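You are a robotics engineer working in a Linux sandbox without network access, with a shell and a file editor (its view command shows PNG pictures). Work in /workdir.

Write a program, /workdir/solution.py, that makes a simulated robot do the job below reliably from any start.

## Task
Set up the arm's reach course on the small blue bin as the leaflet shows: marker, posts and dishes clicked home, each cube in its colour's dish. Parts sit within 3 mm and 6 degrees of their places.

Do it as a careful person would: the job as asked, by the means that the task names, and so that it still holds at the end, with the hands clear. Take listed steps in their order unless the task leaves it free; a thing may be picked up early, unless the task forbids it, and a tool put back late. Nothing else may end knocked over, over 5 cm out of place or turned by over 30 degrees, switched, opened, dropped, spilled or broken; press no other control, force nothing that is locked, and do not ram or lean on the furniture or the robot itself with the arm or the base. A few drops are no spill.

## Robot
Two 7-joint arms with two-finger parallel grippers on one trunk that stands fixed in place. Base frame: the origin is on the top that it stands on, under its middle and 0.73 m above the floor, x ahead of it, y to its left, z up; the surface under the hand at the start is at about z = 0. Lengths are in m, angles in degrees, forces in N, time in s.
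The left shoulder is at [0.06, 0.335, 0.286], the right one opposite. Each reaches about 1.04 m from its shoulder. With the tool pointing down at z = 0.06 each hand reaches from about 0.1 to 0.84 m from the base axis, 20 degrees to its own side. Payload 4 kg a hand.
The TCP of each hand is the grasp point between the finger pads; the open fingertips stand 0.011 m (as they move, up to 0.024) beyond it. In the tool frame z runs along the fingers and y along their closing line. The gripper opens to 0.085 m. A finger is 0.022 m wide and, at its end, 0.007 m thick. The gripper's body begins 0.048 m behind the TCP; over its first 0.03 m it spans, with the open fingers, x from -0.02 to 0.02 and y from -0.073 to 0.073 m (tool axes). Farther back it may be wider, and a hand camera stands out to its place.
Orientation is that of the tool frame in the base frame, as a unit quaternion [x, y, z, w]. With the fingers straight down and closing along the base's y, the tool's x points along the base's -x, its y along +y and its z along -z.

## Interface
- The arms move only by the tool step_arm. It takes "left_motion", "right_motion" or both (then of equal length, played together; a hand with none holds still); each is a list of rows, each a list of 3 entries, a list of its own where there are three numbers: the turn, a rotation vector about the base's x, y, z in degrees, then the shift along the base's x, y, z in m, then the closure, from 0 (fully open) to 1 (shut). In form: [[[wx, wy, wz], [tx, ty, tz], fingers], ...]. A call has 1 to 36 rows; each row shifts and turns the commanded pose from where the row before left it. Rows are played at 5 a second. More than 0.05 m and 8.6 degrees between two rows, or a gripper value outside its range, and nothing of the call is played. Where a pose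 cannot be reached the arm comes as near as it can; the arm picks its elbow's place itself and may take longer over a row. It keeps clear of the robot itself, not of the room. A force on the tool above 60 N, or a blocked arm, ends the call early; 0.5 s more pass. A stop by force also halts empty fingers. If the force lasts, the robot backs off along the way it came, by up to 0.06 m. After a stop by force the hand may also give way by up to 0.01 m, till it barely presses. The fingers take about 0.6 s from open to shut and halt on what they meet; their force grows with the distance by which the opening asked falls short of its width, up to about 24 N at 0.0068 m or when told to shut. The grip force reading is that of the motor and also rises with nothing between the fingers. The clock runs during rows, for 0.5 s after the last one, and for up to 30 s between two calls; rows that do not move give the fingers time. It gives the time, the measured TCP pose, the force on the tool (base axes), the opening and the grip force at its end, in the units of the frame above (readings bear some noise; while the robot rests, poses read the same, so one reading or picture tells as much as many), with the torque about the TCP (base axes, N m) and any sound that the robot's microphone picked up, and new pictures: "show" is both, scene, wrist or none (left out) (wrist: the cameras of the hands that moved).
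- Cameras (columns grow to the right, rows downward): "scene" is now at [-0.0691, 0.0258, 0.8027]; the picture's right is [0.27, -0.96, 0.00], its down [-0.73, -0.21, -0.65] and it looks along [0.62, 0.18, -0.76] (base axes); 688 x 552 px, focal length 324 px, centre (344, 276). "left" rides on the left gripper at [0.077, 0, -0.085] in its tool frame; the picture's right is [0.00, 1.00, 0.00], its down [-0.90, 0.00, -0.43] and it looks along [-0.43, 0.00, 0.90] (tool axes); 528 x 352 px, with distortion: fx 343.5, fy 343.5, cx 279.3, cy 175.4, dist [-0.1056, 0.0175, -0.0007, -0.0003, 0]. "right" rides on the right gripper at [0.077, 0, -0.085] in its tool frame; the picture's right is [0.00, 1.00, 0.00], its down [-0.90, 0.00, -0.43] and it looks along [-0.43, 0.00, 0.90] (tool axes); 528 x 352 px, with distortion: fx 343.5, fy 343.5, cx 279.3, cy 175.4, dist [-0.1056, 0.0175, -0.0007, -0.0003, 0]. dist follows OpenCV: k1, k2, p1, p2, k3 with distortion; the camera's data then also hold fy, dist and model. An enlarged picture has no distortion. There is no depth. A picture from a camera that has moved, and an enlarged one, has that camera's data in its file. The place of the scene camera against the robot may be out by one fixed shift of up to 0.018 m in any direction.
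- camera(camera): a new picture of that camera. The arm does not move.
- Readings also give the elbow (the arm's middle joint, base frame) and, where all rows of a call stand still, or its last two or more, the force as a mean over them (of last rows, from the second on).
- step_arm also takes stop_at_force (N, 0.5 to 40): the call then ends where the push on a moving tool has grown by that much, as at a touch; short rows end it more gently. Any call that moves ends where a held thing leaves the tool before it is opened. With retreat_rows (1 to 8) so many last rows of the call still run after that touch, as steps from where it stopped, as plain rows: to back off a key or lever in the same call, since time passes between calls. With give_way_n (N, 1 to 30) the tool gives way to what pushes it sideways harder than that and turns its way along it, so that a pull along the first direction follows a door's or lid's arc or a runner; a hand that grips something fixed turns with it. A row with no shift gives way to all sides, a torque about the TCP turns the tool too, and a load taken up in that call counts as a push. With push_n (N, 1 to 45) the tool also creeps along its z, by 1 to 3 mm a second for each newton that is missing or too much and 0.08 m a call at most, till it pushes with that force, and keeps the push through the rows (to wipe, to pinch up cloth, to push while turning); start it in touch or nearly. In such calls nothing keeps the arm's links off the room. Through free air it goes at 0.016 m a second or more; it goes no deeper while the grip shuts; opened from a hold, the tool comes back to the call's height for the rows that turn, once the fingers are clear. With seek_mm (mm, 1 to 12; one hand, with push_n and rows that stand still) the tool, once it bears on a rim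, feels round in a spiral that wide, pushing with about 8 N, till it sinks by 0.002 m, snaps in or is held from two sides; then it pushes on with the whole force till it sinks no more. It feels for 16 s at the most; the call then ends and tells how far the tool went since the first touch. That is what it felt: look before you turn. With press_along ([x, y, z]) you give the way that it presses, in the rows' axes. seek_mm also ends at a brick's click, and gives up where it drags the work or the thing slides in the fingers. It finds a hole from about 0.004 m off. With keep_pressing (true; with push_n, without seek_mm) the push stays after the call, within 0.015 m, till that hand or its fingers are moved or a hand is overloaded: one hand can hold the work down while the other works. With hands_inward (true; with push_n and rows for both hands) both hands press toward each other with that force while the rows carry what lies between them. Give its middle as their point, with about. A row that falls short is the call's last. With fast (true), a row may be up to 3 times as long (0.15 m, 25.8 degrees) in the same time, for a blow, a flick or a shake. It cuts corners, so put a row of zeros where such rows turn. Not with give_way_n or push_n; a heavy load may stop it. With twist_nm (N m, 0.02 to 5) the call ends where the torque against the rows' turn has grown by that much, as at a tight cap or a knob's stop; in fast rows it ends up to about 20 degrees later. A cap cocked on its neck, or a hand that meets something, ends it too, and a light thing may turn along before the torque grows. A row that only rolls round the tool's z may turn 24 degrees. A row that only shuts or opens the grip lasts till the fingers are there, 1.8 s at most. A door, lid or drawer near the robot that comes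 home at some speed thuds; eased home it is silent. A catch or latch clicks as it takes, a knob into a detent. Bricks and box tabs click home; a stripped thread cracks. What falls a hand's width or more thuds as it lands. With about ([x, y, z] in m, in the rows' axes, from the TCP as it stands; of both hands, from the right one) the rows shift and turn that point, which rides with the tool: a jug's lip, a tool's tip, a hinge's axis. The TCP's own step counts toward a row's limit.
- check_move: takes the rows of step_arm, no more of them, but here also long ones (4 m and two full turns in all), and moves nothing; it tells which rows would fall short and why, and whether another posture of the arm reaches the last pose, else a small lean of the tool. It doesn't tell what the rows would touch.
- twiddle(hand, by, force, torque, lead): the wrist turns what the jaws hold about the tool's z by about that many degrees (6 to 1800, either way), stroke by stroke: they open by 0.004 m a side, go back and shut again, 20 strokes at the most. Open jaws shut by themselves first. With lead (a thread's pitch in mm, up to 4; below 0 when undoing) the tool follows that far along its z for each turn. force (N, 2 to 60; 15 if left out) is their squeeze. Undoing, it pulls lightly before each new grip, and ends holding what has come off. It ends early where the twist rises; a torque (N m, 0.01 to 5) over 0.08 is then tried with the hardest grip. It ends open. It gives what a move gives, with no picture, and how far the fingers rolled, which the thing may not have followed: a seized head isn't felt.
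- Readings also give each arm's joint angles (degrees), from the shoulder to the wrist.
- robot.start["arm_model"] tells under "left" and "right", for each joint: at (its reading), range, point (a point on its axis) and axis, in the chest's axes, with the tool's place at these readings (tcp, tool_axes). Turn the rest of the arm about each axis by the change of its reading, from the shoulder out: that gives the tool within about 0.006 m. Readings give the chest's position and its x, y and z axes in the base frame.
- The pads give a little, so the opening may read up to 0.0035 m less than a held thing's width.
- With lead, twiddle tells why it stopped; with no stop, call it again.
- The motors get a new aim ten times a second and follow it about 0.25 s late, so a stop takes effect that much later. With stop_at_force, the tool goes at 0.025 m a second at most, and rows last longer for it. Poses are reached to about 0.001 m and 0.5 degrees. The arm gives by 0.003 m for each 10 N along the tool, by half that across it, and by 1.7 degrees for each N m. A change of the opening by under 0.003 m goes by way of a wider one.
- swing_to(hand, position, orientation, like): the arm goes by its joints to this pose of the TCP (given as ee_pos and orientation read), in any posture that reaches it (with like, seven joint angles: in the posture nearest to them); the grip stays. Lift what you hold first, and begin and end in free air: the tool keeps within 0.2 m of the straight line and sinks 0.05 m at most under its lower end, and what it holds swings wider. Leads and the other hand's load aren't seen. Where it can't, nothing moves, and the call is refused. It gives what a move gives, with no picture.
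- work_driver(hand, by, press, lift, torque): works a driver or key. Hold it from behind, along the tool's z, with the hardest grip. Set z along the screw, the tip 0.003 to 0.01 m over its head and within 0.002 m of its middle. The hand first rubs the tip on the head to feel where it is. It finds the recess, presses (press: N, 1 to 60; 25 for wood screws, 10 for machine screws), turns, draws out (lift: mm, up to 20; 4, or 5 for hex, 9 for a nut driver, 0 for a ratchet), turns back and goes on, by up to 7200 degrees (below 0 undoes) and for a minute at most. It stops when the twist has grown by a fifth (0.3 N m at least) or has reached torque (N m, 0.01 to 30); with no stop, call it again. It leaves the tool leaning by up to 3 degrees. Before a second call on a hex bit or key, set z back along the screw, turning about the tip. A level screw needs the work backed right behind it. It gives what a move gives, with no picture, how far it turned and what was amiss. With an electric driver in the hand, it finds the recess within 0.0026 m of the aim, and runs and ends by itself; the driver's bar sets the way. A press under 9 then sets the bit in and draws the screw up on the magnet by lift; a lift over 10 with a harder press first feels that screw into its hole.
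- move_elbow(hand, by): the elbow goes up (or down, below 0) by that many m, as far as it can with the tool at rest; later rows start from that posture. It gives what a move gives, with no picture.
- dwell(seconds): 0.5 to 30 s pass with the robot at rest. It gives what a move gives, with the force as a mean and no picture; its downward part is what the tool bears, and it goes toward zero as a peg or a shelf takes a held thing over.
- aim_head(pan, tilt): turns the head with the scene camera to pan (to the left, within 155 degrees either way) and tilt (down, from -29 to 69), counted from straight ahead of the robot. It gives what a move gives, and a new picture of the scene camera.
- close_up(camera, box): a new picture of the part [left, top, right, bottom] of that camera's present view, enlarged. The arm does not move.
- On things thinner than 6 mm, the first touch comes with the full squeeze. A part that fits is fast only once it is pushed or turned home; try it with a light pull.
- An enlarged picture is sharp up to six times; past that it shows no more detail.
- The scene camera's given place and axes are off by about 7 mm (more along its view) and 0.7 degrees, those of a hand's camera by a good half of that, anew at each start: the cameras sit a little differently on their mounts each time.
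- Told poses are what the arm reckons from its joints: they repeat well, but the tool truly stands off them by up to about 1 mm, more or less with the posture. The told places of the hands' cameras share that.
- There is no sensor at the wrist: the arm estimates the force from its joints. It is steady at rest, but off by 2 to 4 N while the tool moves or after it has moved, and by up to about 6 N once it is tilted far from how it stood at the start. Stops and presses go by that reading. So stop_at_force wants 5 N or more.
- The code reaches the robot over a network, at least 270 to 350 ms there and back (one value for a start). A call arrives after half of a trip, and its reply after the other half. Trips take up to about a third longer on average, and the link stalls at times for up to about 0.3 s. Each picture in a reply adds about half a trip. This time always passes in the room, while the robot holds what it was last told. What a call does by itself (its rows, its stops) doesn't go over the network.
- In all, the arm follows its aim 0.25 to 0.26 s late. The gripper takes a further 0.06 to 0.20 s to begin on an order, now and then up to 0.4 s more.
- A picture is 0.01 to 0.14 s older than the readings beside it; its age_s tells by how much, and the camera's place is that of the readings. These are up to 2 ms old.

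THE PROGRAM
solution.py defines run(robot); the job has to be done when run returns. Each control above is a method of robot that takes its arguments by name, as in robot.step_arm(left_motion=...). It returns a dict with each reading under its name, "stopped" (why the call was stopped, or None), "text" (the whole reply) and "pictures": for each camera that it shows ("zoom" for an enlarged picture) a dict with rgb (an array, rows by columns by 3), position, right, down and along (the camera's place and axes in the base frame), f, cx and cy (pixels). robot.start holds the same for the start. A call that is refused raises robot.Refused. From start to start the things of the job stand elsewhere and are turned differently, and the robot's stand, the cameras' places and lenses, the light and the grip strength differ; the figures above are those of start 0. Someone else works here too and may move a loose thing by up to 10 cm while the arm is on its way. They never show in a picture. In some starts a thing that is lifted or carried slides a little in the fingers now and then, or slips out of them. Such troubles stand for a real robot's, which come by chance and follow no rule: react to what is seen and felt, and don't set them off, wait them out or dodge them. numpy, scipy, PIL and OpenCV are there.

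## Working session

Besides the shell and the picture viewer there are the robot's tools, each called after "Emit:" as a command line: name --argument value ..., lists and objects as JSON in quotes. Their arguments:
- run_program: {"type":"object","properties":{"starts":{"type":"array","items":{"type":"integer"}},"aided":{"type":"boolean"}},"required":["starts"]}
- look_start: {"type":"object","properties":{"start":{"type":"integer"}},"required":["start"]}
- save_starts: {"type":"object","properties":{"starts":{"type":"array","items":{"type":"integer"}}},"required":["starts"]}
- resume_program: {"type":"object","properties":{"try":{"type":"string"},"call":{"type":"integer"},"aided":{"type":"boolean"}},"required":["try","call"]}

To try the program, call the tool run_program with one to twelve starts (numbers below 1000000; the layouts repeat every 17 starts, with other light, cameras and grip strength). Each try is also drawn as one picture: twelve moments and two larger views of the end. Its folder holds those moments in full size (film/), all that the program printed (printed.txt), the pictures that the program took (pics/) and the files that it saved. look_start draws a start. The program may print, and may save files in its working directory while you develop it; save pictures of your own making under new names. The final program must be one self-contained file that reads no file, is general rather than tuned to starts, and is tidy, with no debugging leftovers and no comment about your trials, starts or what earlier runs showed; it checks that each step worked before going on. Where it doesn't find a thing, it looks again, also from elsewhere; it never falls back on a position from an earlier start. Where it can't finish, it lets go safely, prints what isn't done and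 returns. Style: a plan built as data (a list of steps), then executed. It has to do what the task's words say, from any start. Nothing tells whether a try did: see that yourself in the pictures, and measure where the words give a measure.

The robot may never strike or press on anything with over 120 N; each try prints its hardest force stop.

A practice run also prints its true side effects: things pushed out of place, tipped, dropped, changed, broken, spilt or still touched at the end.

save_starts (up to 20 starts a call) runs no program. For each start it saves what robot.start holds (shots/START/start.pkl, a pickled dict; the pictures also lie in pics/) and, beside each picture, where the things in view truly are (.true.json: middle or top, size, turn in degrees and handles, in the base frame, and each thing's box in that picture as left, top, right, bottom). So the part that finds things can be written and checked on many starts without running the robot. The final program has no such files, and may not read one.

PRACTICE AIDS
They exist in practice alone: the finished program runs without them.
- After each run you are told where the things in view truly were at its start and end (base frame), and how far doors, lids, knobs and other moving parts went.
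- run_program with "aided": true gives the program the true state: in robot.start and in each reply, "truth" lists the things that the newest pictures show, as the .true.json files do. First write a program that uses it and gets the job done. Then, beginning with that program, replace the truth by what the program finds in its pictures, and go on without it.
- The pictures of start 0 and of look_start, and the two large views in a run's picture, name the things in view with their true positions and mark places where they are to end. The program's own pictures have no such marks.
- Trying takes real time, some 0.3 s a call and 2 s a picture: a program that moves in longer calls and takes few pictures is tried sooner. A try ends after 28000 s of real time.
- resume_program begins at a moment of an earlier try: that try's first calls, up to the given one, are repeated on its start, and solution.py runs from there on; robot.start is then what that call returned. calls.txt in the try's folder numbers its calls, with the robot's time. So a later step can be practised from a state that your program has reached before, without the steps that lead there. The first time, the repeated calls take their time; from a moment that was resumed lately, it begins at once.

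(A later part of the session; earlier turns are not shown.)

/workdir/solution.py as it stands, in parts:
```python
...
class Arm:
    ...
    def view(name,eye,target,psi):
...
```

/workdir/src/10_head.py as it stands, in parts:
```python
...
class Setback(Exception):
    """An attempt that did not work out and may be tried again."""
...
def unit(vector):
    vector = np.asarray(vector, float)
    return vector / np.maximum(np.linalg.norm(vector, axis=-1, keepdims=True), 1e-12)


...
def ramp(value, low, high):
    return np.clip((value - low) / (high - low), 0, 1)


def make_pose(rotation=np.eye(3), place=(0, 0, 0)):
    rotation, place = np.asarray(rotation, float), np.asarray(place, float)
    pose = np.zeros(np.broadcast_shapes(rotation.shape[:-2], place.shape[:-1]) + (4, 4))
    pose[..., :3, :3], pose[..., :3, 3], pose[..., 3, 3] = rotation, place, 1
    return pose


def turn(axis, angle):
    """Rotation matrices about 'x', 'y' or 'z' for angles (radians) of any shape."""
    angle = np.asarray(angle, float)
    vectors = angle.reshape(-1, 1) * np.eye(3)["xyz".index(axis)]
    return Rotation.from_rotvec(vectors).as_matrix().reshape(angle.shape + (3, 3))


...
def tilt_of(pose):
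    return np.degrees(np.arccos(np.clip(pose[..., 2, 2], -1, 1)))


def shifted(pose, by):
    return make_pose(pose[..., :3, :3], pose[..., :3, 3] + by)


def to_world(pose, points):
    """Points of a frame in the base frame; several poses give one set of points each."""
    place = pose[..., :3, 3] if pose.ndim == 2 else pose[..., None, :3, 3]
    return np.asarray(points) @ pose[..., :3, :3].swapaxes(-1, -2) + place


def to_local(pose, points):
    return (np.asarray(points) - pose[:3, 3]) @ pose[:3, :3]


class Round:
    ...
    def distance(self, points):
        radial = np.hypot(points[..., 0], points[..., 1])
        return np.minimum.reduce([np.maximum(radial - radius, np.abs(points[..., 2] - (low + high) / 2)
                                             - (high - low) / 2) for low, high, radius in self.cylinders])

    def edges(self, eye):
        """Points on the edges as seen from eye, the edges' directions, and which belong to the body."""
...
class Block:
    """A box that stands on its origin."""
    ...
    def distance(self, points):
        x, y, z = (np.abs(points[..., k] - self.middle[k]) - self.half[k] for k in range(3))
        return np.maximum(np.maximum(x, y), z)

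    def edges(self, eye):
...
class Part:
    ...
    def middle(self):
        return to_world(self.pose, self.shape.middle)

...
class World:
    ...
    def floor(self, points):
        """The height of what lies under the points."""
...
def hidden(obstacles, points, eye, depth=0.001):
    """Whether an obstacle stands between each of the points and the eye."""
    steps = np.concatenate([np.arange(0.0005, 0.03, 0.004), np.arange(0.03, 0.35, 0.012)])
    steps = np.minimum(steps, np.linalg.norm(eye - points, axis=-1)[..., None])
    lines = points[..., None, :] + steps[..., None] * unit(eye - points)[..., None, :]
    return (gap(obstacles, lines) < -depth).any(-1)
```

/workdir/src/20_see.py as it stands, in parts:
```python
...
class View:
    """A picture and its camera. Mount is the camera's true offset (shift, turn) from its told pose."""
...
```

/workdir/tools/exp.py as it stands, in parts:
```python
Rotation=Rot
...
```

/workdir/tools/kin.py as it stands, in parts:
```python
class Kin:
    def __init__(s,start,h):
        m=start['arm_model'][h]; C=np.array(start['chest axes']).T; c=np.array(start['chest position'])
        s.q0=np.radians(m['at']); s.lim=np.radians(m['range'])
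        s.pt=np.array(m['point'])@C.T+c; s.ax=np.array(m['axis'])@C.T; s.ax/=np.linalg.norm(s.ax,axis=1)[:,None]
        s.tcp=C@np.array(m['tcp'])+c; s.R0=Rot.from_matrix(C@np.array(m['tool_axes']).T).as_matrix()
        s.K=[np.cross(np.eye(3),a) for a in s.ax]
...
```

View /workdir/view/a.png

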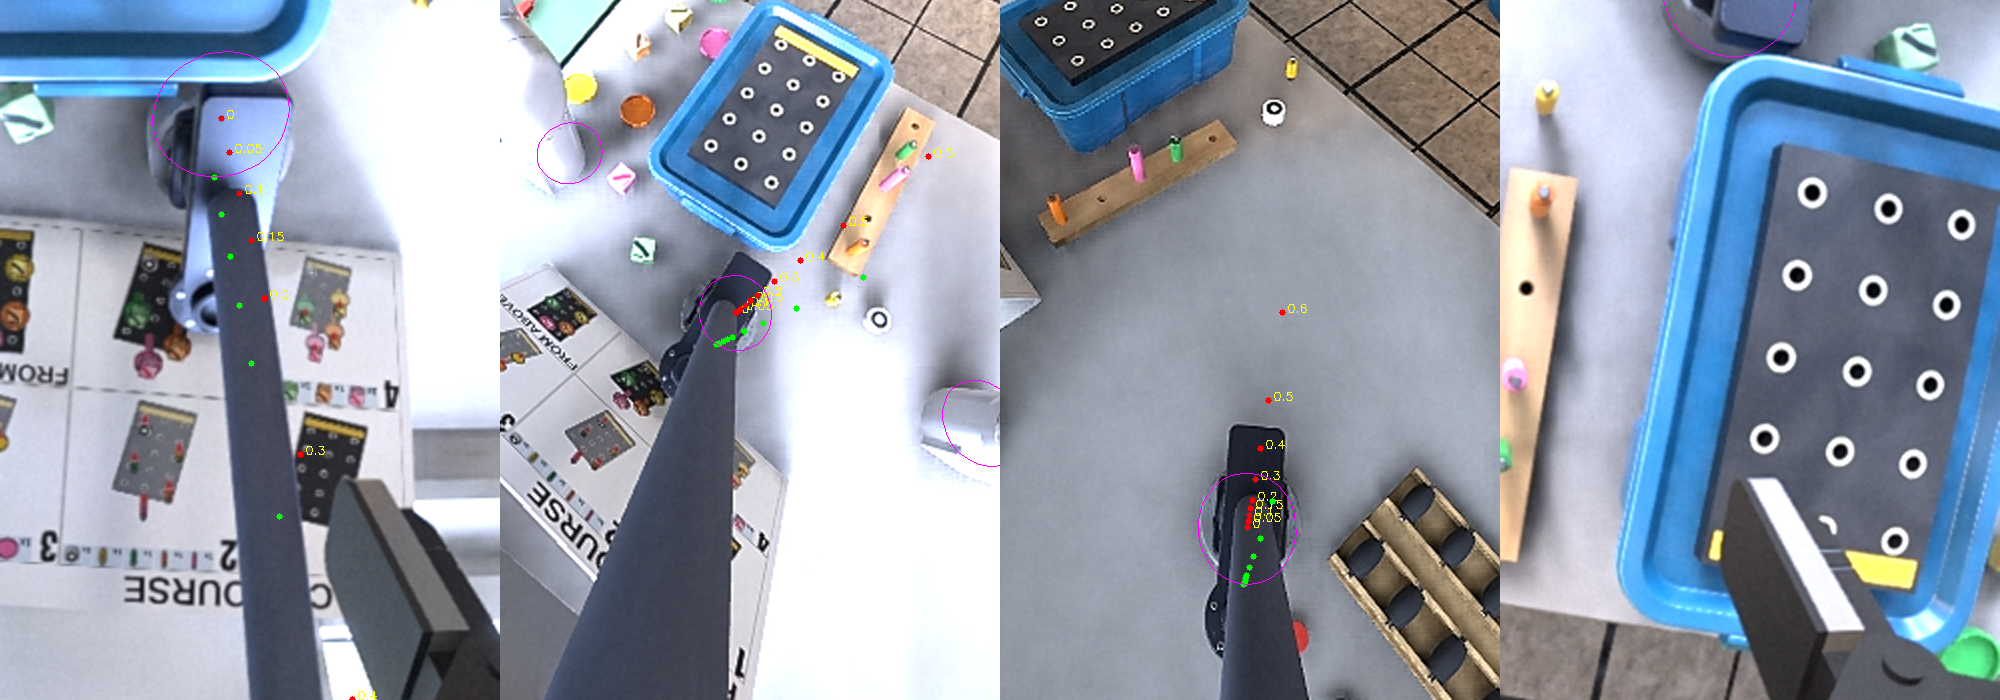

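```bash
cd /workdir; cat > src/30_plan.py <<'E'

# ---------------------------------------------------------------- planning

class Arm:
    """One arm's kinematics, from the model that the robot tells, and the mount of its camera."""

    def __init__(self, start, side):
        model = start["arm_model"][side]
        axes, origin = np.array(start["chest axes"]).T, np.array(start["chest position"])
        self.side = side
        self.mount = None
        self.told = np.radians(model["at"])
        self.limits = np.radians(model["range"]).T
        self.points = np.array(model["point"]) @ axes.T + origin
        self.axes = unit(np.array(model["axis"]) @ axes.T)
        self.tool = make_pose(Rotation.from_matrix(axes @ np.array(model["tool_axes"]).T).as_matrix(),
                              axes @ model["tcp"] + origin)
        tool, points, axes = (values[0] for values in self.forward(np.zeros((1, 7))))
        self.signs = np.sign(axes[:, 1] + axes[:, 2])
        self.stretched = tool[:3, :3]
        self.shoulder = np.append(points[0, :2], points[1, 2])
        self.upper, self.fore, self.hand = np.diff([*points[1::2, 2], tool[2, 3]])

    def forward(self, joints):
        """Tool poses, points on the joints and the joints' axes for rows of joint angles."""
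        rotation, shift = np.tile(np.eye(3), (len(joints), 1, 1)), np.zeros((len(joints), 3))
        points, axes = [], []
        for point, axis, angle in zip(self.points, self.axes, (joints - self.told).T):
            points.append(rotation @ point + shift)
            axes.append(rotation @ axis)
            rotation = rotation @ Rotation.from_rotvec(angle[:, None] * axis).as_matrix()
            shift = points[-1] - rotation @ point
        return make_pose(rotation, shift) @ self.tool, np.stack(points, 1), np.stack(axes, 1)

    def inverse(self, tools):
        """Joint angles with the elbow up for rows of tool poses, and the room (radians) left to the limits."""
        aims = tools[:, :3, 3].copy()
        for _ in range(3):
            reach = aims - self.hand * tools[:, :3, 2] - self.shoulder
            bend = np.arccos(np.clip(((reach ** 2).sum(1) - self.upper ** 2 - self.fore ** 2)
                                     / (2 * self.upper * self.fore), -1, 1))
            pan = np.arctan2(reach[:, 1], reach[:, 0])
            lift = (np.arctan2(np.hypot(reach[:, 0], reach[:, 1]), reach[:, 2])
                    - np.arctan2(self.fore * np.sin(bend), self.upper + self.fore * np.cos(bend)))
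            wrist = (turn("z", pan) @ turn("y", lift + bend)).swapaxes(1, 2) @ tools[:, :3, :3] @ self.stretched.T
            pitch = np.arccos(np.clip(wrist[:, 2, 2], -1, 1))
            joints = self.signs * np.stack([pan, lift, 0 * pan, bend, np.arctan2(wrist[:, 1, 2], wrist[:, 0, 2]),
                                            pitch, np.arctan2(wrist[:, 2, 1], -wrist[:, 2, 0])], 1)
            misses = tools[:, :3, 3] - self.forward(joints)[0][:, :3, 3]
            aims += misses
        room = np.minimum(joints - self.limits[0], self.limits[1] - joints).min(1)
        room = np.minimum.reduce([room, pitch - np.radians(12), bend - np.radians(12)])
        return joints, np.where(np.linalg.norm(misses, axis=1) < 0.008, room, -1)

    def balls(self, joints, hand, tools=None):
        """Centres (a set for each row of joints) and radii of the hand's balls, then of the arm's."""
        found, points, _ = self.forward(joints)
        shoulder, elbow, wrist = (points[:, None, k] for k in (1, 3, 5))
        shares = np.linspace(0.4, 1, 5)[:, None], np.linspace(0.15, 1, 7)[:, None]
        centres = [to_world(found if tools is None else tools, hand[:, :3]),
                   shoulder + shares[0] * (elbow - shoulder), elbow + shares[1] * (wrist - elbow)]
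        return np.concatenate(centres, 1), np.concatenate([hand[:, 3], [0.05] * 4, [0.07], [0.05] * 6, [0.06]])


def finger_reach(opening):
    """How far the fingertips stand beyond the TCP."""
    return np.sqrt(0.057 ** 2 - (opening / 2 - 0.0051) ** 2) - 0.032


def both_sides(balls):
    balls = np.array(balls, float)
    return np.concatenate([balls, balls[balls[:, 1] > 0] * (1, -1, 1, 1)])


def finger_balls(opening):
    """Balls (x, y, z, radius in the tool frame) that cover the fingers."""
    half, tip = opening / 2, finger_reach(opening)
    pads = [(x, half + 0.0035, tip - back, 0.0037) for x in (-0.0075, 0, 0.0075) for back in (0.0035, 0.015, 0.028)]
    return both_sides(pads + [(0, half + 0.008, tip - back, 0.007) for back in (0.014, 0.027)])


def body_balls(opening):
    """Balls that cover the rest of the hand and its cameras."""
    half, tip = opening / 2, finger_reach(opening)
    links = [(x, half + 0.008, tip - 0.044, 0.011) for x in (-0.006, 0.006)]
    links += list(np.linspace((0, half + 0.024, tip - 0.05, 0.012), (0, 0.060, -0.08, 0.014), 4))
    palm = [(0, 0.015, -0.068, 0.021), (0, 0.025, -0.09, 0.022), (-0.042, 0, -0.095, 0.019), (-0.042, 0, -0.112, 0.019)]
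    stem = [(0, 0, z, 0.043) for z in np.linspace(-0.125, -0.265, 5)]
    cameras = [(0.081, 0, -0.098, 0.024), (0.055, 0, -0.112, 0.012), (0.062, 0, -0.155, 0.023), (0.062, 0.03, -0.155, 0.023)]
    return both_sides(links + palm + stem + cameras)


def load_balls(part, grip):
    """Small balls on a held part; grip is its pose in the tool frame."""
    points = to_world(grip, part.shape.edges(np.array([1.0, 0, 0]))[0][::3])
    return np.concatenate([points, np.full(points.shape[:-1] + (1,), 0.002)], -1)


def clearance(obstacles, centres, radii, fingers=0):
    """The least gap beyond the margins for each set of balls, and the same but for fingers near a floor."""
    least = roomy = np.full(centres.shape[:-2], np.inf)
    for item in obstacles:
        gaps = item.shape.distance(to_local(item.pose, centres)) - radii - item.margin
        least = np.minimum(least, gaps.min(-1))
        roomy = np.minimum(roomy, gaps[..., fingers * item.floor:].min(-1))
    return least, roomy


def find_route(arm, obstacles, hand, start, goal, barred):
    """Postures that lead clear of everything from start to goal, or None. Barred lists (from, to) pairs."""
    ends = np.array([start, goal])
    tools = arm.forward(ends)[0]
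    slack = clearance(obstacles, *arm.balls(ends, hand))[0] - 0.002

    def clear(first, second):
        joints = np.linspace(first, second, int(3 + np.abs(second - first).sum() / 0.03))
        away = cdist(arm.forward(joints)[0][:, :3, 3], tools[:, :3, 3])
        wanted = np.minimum((slack + 0.2 * away).min(1), 0.02)
        return ((clearance(obstacles, *arm.balls(joints, hand))[0] >= wanted).all()
                and not any(np.abs(np.array(pair) - [first, second]).max() < 0.05 for pair in barred))

    random = np.random.default_rng(len(barred))
    raised, room = arm.inverse(np.concatenate([shifted(tools, UP * height) for height in (0.04, 0.08, 0.15, 0.25)]))
    between = np.linspace(start, goal, 7)
    lifted = [between - np.eye(7)[1] * angle for angle in (0.15, 0.3, 0.5)]
    scattered = np.repeat(lifted[1], 12, 0) + random.normal(0, 0.3, (84, 7))
    nodes = np.clip(np.concatenate([raised[room > 0.05], *lifted, scattered]), *(arm.limits + [[0.05], [-0.05]]))
    nodes = np.concatenate([ends, nodes[clearance(obstacles, *arm.balls(nodes, hand))[0] > 0]])
    places = arm.forward(nodes)[0][:, :3, 3]
    lengths = 0.3 + cdist(nodes, nodes, "chebyshev") + 0.15 * cdist(nodes, nodes, "cityblock") + 3 * cdist(places, places)
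    checked = {}
    while len(checked) < 600:
        before = dijkstra(lengths, indices=0, return_predecessors=True)[1]
        if before[1] < 0:
            break
        route = [1]
        while route[0] != 0:
            route.insert(0, before[route[0]])
        for leg in zip(route, route[1:]):
            checked[leg] = checked.get(leg) or clear(*nodes[list(leg)])
            if not checked[leg]:
                lengths[leg] = np.inf
                break
        else:
            return nodes[route]
    return None


def approach(tools):
    """The way out from tool poses: straight up by LIFT, then back along the fingers to the hover pose."""
    up = LIFT * np.array([0, 0.5, 1, 1, 1, 1])[:, None]
    back = BACK / 3 * np.array([0, 0, 0, 1, 2, 3])[:, None]
    tools = tools[..., None, :, :]
    return shifted(tools, up * UP - back * tools[..., :3, 2])


def serving_costs(arm, world, part, tools, grips):
    """How awkward it is to take or leave the part at each tool pose; infinite where it can't be done."""
    ways = approach(tools)
    count = ways.shape[1]
    joints, room = arm.inverse(ways.reshape(-1, 4, 4))
    joints, room = joints.reshape(-1, count, 7), room.reshape(-1, count).min(1)
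    usable = (room > 0.06) & (np.ptp(joints, axis=1).max(1) < 0.9) & (tilt_of(tools) > 180 - STEEPEST - 1)
    costs = np.full(len(tools), np.inf)
    if usable.any():
        ways, grips, obstacles = ways[usable], grips[usable], world.obstacles(without=part)
        fingers = np.concatenate([finger_balls(part.width + spare) for spare in (0, SPARE)])
        hand = np.concatenate([fingers, body_balls(part.width + SPARE)])
        balls = arm.balls(joints[usable].reshape(-1, 7), hand, ways.reshape(-1, 4, 4))
        least, roomy = (gaps.reshape(-1, count).min(1) for gaps in clearance(obstacles, *balls, len(fingers)))
        load = to_world(ways[:, 2:] @ grips[:, None], load_balls(part, np.eye(4))[:, :3])
        carried = clearance(obstacles, load, 0.001)[0].min(1)
        middles = to_world(ways[:, 0] @ grips, part.shape.middle[None])[:, 0]
        blind = sum(hidden(obstacles, middles, to_world(ways[:, k], CAMERA_PLACE[None])[:, 0]) for k in (2, -1))
        costs[usable] = np.where((least > 0) & (carried > 0),
                                 2.5 * ramp(roomy, 0.018, 0) ** 2 + ramp(carried, 0.008, 0) + 2.0 * blind
                                 + ramp(room[usable], 0.35, 0.06), np.inf)
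    return costs, joints[:, -1]


def spun(part, pose):
    """The poses that look the same as this one and keep the y axis, along which the fingers close, level."""
    poses = pose @ make_pose(turn("z", part.shape.spins))
    return poses[np.abs(poses[:, 2, 1]) < 0.3]


# Pick and place are tool poses; grip is the part's pose in the tool frame.
Move = namedtuple("Move", "cost arm pick grip place")


def pick_options(arm, world, part, pose, joints):
    """For each lean of the tool against the part, the best way to take it. The cheapest come first."""
    shape, reach = part.shape, finger_reach(part.width)
    leans = np.radians(np.arange(-180, 180, 10))
    rotations = TOOL_DOWN @ turn("y", leans)
    lowest = {"dish": 0.005, "cube": 0.011}.get(part.kind, max(PEG + 0.004, shape.height - 0.046))
    heights = np.where(np.cos(leans) > 0.2, lowest + 0.010 * np.cos(leans) + FINGER_HALF * np.abs(np.sin(leans)),
                       shape.middle[2])
    bases = spun(part, pose)
    tools = bases[:, None] @ make_pose(rotations, heights[:, None] * UP - (reach - 0.010) * rotations[:, :, 2])
    corners = [(x, side * (part.width + SPARE) / 2, reach) for x in (-FINGER_HALF, FINGER_HALF) for side in (-1, 1)]
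    short = world.floor(to_world(pose, shape.middle)) + 0.002 - to_world(tools, corners)[..., 2].min(-1)
    tools = shifted(tools, np.maximum(short, 0)[..., None] * UP)
    grips = np.linalg.inv(tools) @ bases[:, None]

    axis = to_world(grips, np.linspace(shape.low, shape.high, 40)[:, None] * UP)
    padded = (np.abs(axis[..., 0]) < FINGER_HALF) & (axis[..., 2] < reach) & (axis[..., 2] > reach - 0.037)
    contact = padded.mean(-1) * (shape.high - shape.low) / min(shape.high - shape.low, 0.016)
    body = body_balls(part.width + SPARE)
    free = (shape.distance(to_world(np.linalg.inv(grips), body[:, :3])) - body[:, 3]).min(-1)
    costs = (2 * ramp(contact, 1, 0.5) + 8 * np.abs(bases[:, None, 2, 1]) + 1.2 * (leans - 0.1) ** 2
             + 0.8 * np.radians(180 - tilt_of(tools)) ** 2)
    tried = (contact > 0.5) & (free > -0.003) & (tilt_of(tools) > 180 - STEEPEST - 1)
    costs[~tried] = np.inf
    if tried.any():
        serving, postures = serving_costs(arm, world, part, tools[tried], grips[tried])
        costs[tried] += serving + 0.25 * np.abs(postures - joints).max(1) + 0.1 * np.abs(postures[:, 6])
    moves = [Move(costs[best, k], arm, tools[best, k], grips[best, k], None) for k, best in enumerate(costs.argmin(0))]
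    return sorted((move for move in moves if move.cost < np.inf), key=lambda move: move.cost)


def place_options(move, world, part, goals):
    """The move, completed for each of the goals that it can serve. The cheapest come first."""
    tools = goals @ np.linalg.inv(move.grip)
    costs, postures = serving_costs(move.arm, world, part, tools, np.broadcast_to(move.grip, tools.shape))
    costs += 0.2 * np.abs(postures - move.arm.inverse(move.pick[None])[0]).max(1)
    return [move._replace(cost=move.cost + costs[k], place=tools[k]) for k in np.argsort(costs) if costs[k] < np.inf]


def direct_move(picks, world, part):
    """The cheapest of the picks that can take the part straight to its place, or None."""
    best = None
    for pick in sorted(picks, key=lambda move: move.cost):
        if best is not None and pick.cost > best.cost:
            break
        for move in place_options(pick, world, part, spun(part, world.goal(part)))[:1]:
            best = move if best is None or move.cost < best.cost else best
    return best


def side_moves(picks, world, part):
    """Moves that set the part down on a free spot of the table, upright if possible."""
    cells = table_cells(world)
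    cells = cells[Delaunay(np.array(world.table_spots)[:, :2]).find_simplex(cells[:, :2]) >= 0]
    room = gap([item for item in world.obstacles(without=part) if item is not TABLE], cells + 0.015 * UP)
    costs = 3 * ramp(room, 0.10, 0.04) + 4 * np.linalg.norm(cells - part.middle, axis=1)
    spots = []
    for k in np.argsort(costs):
        if room[k] > 0.04 and len(spots) < 4 and all(np.linalg.norm(cells[k] - other) > 0.07 for other in spots):
            spots.append(cells[k])
    tilts = [0] if part.kind == "cube" else [0, resting_tilt(part), -resting_tilt(part)]
    rotations = [turn("z", yaw) @ turn("y", tilt) for yaw in np.radians(np.arange(0, 360, 30)) for tilt in tilts]
    goals = np.reshape([resting_pose(part.shape, rotation, cell) for cell in spots for rotation in rotations], (-1, 4, 4))
    moves = [move for pick in picks[:12] if spots for move in place_options(pick, world, part, goals)[:4]]
    return sorted(moves, key=lambda move: move.cost + tilt_of(move.place @ move.grip) / 30)


def table_cells(world):
    """Points 3 cm apart on what is level around the plate."""
    x, y = np.mgrid[-0.6:0.6:0.03, -0.6:0.6:0.03].reshape(2, -1)
    cells = to_world(world.plate, np.column_stack([x, y, 0 * x])[np.hypot(x, y) < 0.6])
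    cells[:, 2] = world.floor(cells)
    return cells


def best_view(arm, world, hand, joints, target, distance, points, weights, earlier=()):
    """The tool pose whose camera looks at target and sees the most weight of the points, or None.

    It keeps to small moves, or, with earlier views given, to turns unlike theirs.
    """
    sides = [(0, 0)] + list(itertools.product(np.radians(np.arange(0, 360, 45)), np.radians([18, 36])))
    rolls = turn("z", np.radians(np.arange(0, 360, 30)))
    obstacles = world.obstacles()
    best, best_worth = None, 0
    for bearing, lean in sides:
        rotations = turn("z", bearing) @ turn("y", lean) @ TOOL_DOWN @ rolls @ turn("x", np.radians(-7))
        eye = target + distance * turn("z", bearing) @ turn("y", lean) @ UP
        tools = make_pose(rotations, eye) @ np.linalg.inv(make_pose(CAMERA_AXES, CAMERA_PLACE))
        postures, room = arm.inverse(tools)
        usable = (room > 0.1) & (clearance(obstacles, *arm.balls(postures, hand, tools))[0] > 0.015)
        if not usable.any():
            continue
        x, y, depth = np.moveaxis((points - eye) @ rotations, -1, 0)
        shown = (np.abs(x) < 0.68 * depth) & (np.abs(y) < 0.45 * depth) & ((y < 0.17 * depth) | (np.abs(x) < 0.28 * depth))
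        seen = (shown & (depth < 0.6) & ~hidden(obstacles, points, eye)) @ weights / weights.sum()
        worth = seen * (1 - 0.3 * lean) * (1 - 0.06 * np.abs(postures - joints).max(1))
        if len(earlier):
            alike = np.einsum("nij,mij->nm", tools[:, :3, :3], np.array(earlier)[:, :3, :3]).max(1)
            worth = seen * (0.2 + np.arccos(np.clip((alike - 1) / 2, 0, 1)))
        if (worth * usable).max() > best_worth:
            best, best_worth = tools[(worth * usable).argmax()], (worth * usable).max()
    return best
E
cat > src/40_move.py <<'E'

# ---------------------------------------------------------------- moving

class Hands:
    """Works one arm at a time while the other is parked, and knows what the fingers hold."""

    def __init__(self, robot, world):
        self.robot, self.world = robot, world
        self.state = robot.start
        self.arms = [Arm(robot.start, side) for side in ("left", "right")]
        self.arm = self.arms[0]
        self.closure = 0.0
        self.held = None
        self.grip = None

    def call(self, control, **arguments):
        reply = getattr(self.robot, control)(**arguments)
        self.state = {**self.state, "heard": None, "stopped": None, **reply}
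        if self.held is not None and self.opening < self.held.width - 0.007:
            part, self.held = self.held, None
            part.lose(self.tool @ self.grip)
            raise Setback(f"the {part.name} slipped out of the fingers")
        return reply

    def joints(self, arm=None):
        return np.radians(self.state[f"{(arm or self.arm).side}_joint angles"])

    @property
    def tool(self):
        rotation = Rotation.from_quat(self.state[f"{self.arm.side}_orientation"])
        return make_pose(rotation.as_matrix(), self.state[f"{self.arm.side}_ee_pos"])

    @property
    def opening(self):
        return min(self.state[f"{self.arm.side}_grip_width"], FULL_OPENING)

    def balls(self):
        """The balls of the hand and of what it holds."""
        load = [] if self.held is None else [load_balls(self.held, self.grip)]
        return np.concatenate([finger_balls(self.opening), body_balls(self.opening), *load])

    def fingers(self):
        """The fingers as obstacles to the camera's view."""
        finger, tip = Block(FINGER_HALF, 0.010, 0.08), finger_reach(self.opening)
        return [Obstacle(finger, self.tool @ make_pose(place=(0, side * (self.opening / 2 + 0.0095), tip - 0.08)), 0, False)
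                for side in (-1, 1)]

    def select(self, arm):
        """Makes arm the working one; the other becomes an obstacle as it stands."""
        other, = (each for each in self.arms if each is not arm)
        centres, radii = other.balls(self.joints(other)[None], body_balls(FULL_OPENING)[::2])
        self.world.idle_arm = Obstacle(Balls(centres[0], radii), np.eye(4), 0.02, False)
        self.arm = arm
        self.closure = 1 - self.opening / FULL_OPENING

    def park(self):
        outward = 1 if self.arm.side == "left" else -1
        self.travel(make_pose(turn("z", outward * np.radians(-110)) @ TOOL_DOWN, (0.22, outward * 0.60, 0.40)))

    def step(self, rows, **options):
        return self.call("step_arm", **{f"{self.arm.side}_motion": rows}, **options)

    def still(self, count=1):
        return [[[0, 0, 0], [0, 0, 0], self.closure]] * count

    def set_opening(self, opening):
        self.closure = float(np.clip(1 - opening / FULL_OPENING, 0, 1))
        self.step(self.still())

    def glide(self, *targets, touch=None):
        """Goes in straight lines through the targets. With touch (N) it tells whether that force stopped it."""
        rows, start = [], self.tool
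        for target in targets:
            spin = Rotation.from_matrix(target[:3, :3] @ start[:3, :3].T).as_rotvec(degrees=True)
            shift = target[:3, 3] - start[:3, 3]
            count = int(max(np.linalg.norm(shift) / 0.015, np.linalg.norm(spin) / 4)) + 1
            rows += [[(spin / count).tolist(), (shift / count).tolist(), self.closure]] * count
            start = target
        self.step(rows[:36], **({"stop_at_force": touch} if touch else {}))
        return bool(self.state["stopped"])

    def reach(self, *targets, touch=None):
        """Like glide, where nothing should be in the way."""
        self.glide(*targets, touch=touch)
        if np.linalg.norm(self.tool[:3, 3] - targets[-1][:3, 3]) > 0.005:
            raise Setback("the hand was stopped on its way")

    def withdraw(self):
        """Goes up and back to the hover pose."""
        self.glide(*approach(self.tool)[[2, -1]])

    def travel(self, target):
        """Swings to a pose in free air, around what is in the way."""
        goal, barred = self.arm.inverse(target[None])[0][0], []
        while len(barred) < 6:
            route = find_route(self.arm, self.world.obstacles(without=self.held) + [LOW_AIR], self.balls(),
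                               self.joints(), goal, barred)
            if route is None:
                break
            try:
                for leg in zip(route, route[1:]):
                    for joints in np.linspace(*leg, int(np.abs(leg[1] - leg[0]).max() / 1.8) + 2)[1:]:
                        self.swing(target if np.allclose(joints, goal) else self.arm.forward(joints[None])[0][0], joints)
                return
            except self.robot.Refused:
                barred.append(leg)
        raise Setback("the arm found no way")

    def swing(self, pose, joints):
        self.call("swing_to", hand=self.arm.side, position=pose[:3, 3].tolist(),
                  orientation=Rotation.from_matrix(pose[:3, :3]).as_quat().tolist(), like=np.degrees(joints).tolist())
        if np.linalg.norm(self.tool[:3, 3] - pose[:3, 3]) > 0.02:
            raise Setback("the arm was stopped on its way")

    def look(self):
        picture = self.call("camera", camera=self.arm.side)["pictures"][self.arm.side]
        return View(picture, np.zeros(6) if self.arm.mount is None else self.arm.mount)

    def look_at(self, target, distance, points, weights=None, earlier=()):
        """Goes to a good view of the points around target and takes it; None where there is none."""
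        weights = np.ones(len(points)) if weights is None else weights
        pose = best_view(self.arm, self.world, self.balls(), self.joints(), target, distance, points, weights, earlier)
        if pose is None:
            return None
        self.travel(pose)
        return self.look()
E
```

```text
(no output)
```

```bash
cd /workdir; wc -l src/*.py; tail -5 src/30_plan.py; tail -5 src/40_move.py; grep -n "heard\|went since\|stopped" runs/007_start0/printed.txt | cut -c1-330 | head -20
```

```text
  284 src/10_head.py
  368 src/20_see.py
  292 src/30_plan.py
  126 src/40_move.py
 1070 total
            alike = np.einsum("nij,mij->nm", tools[:, :3, :3], np.array(earlier)[:, :3, :3]).max(1)
            worth = seen * (0.2 + np.arccos(np.clip((alike - 1) / 2, 0, 1)))
        if (worth * usable).max() > best_worth:
            best, best_worth = tools[(worth * usable).argmax()], (worth * usable).max()
    return best
        pose = best_view(self.arm, self.world, self.balls(), self.joints(), target, distance, points, weights, earlier)
        if pose is None:
            return None
        self.travel(pose)
        return self.look()
13:  press 8 None [0.6886, 0.195, 0.1798] [0.9, -0.1, 7.8] 30.2 0.0313 None ["left joints allow a turn about the tool's z of: [200.0, -180.0]"] ['stopped', 'text', 't', 'head pan, tilt', 'truth', 'pictures']
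14:  press 15 None [0.6888, 0.1948, 0.1797] [-2.3, 2.0, 15.3] 32.6 0.0313 None ["left joints allow a turn about the tool's z of: [200.0, -180.0]"] ['stopped', 'text', 't', 'head pan, tilt', 'truth', 'pictures']
15:  press 25 None [0.6904, 0.1946, 0.1764] [0.3, 2.0, 21.5] 35.1 0.0313 None ["left joints allow a turn about the tool's z of: [210.0, -180.0]", 'heard: pop'] ['stopped', 'text', 't', 'head pan, tilt', 'heard', 'truth', 'pictures']
31:  press 20 4 [0.5928, 0.1629, 0.1708] [0.7, 1.5, 2.7] 64.9 0.0149 stopped in row 8 (left hand): it sank and bears again, or is held from two sides; the commanded pose is now the measured one ["left joints allow a turn about the tool's z of: [230.0, -190.0]", 'the left tool went since the first touch: [-0.0002, -0.0014, -0.011
47:  press 20 4 [0.6202, 0.2594, 0.1794] [0.4, 1.4, 1.3] 93.5 0.0149 stopped in row 8 (left hand): it sank and bears again, or is held from two sides; the commanded pose is now the measured one ["left joints allow a turn about the tool's z of: [210.0, -200.0]", 'the left tool went since the first touch: [-0.0029, -0.0013, -0.012
63:  press 8 None [0.5918, 0.1642, 0.1948] [0.1, 2.2, 6.4] 118.6 0.0 None ["left joints allow a turn about the tool's z of: [230.0, -190.0]"] ['stopped', 'text', 't', 'head pan, tilt', 'truth', 'pictures']
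64:  press 15 None [0.5927, 0.1637, 0.1948] [-2.4, 1.1, 12.9] 121.0 0.0 None ["left joints allow a turn about the tool's z of: [230.0, -190.0]"] ['stopped', 'text', 't', 'head pan, tilt', 'truth', 'pictures']
65:  press 25 None [0.5931, 0.1634, 0.1946] [-4.0, 2.1, 24.9] 123.5 0.0 None ["left joints allow a turn about the tool's z of: [230.0, -190.0]"] ['stopped', 'text', 't', 'head pan, tilt', 'truth', 'pictures']
```

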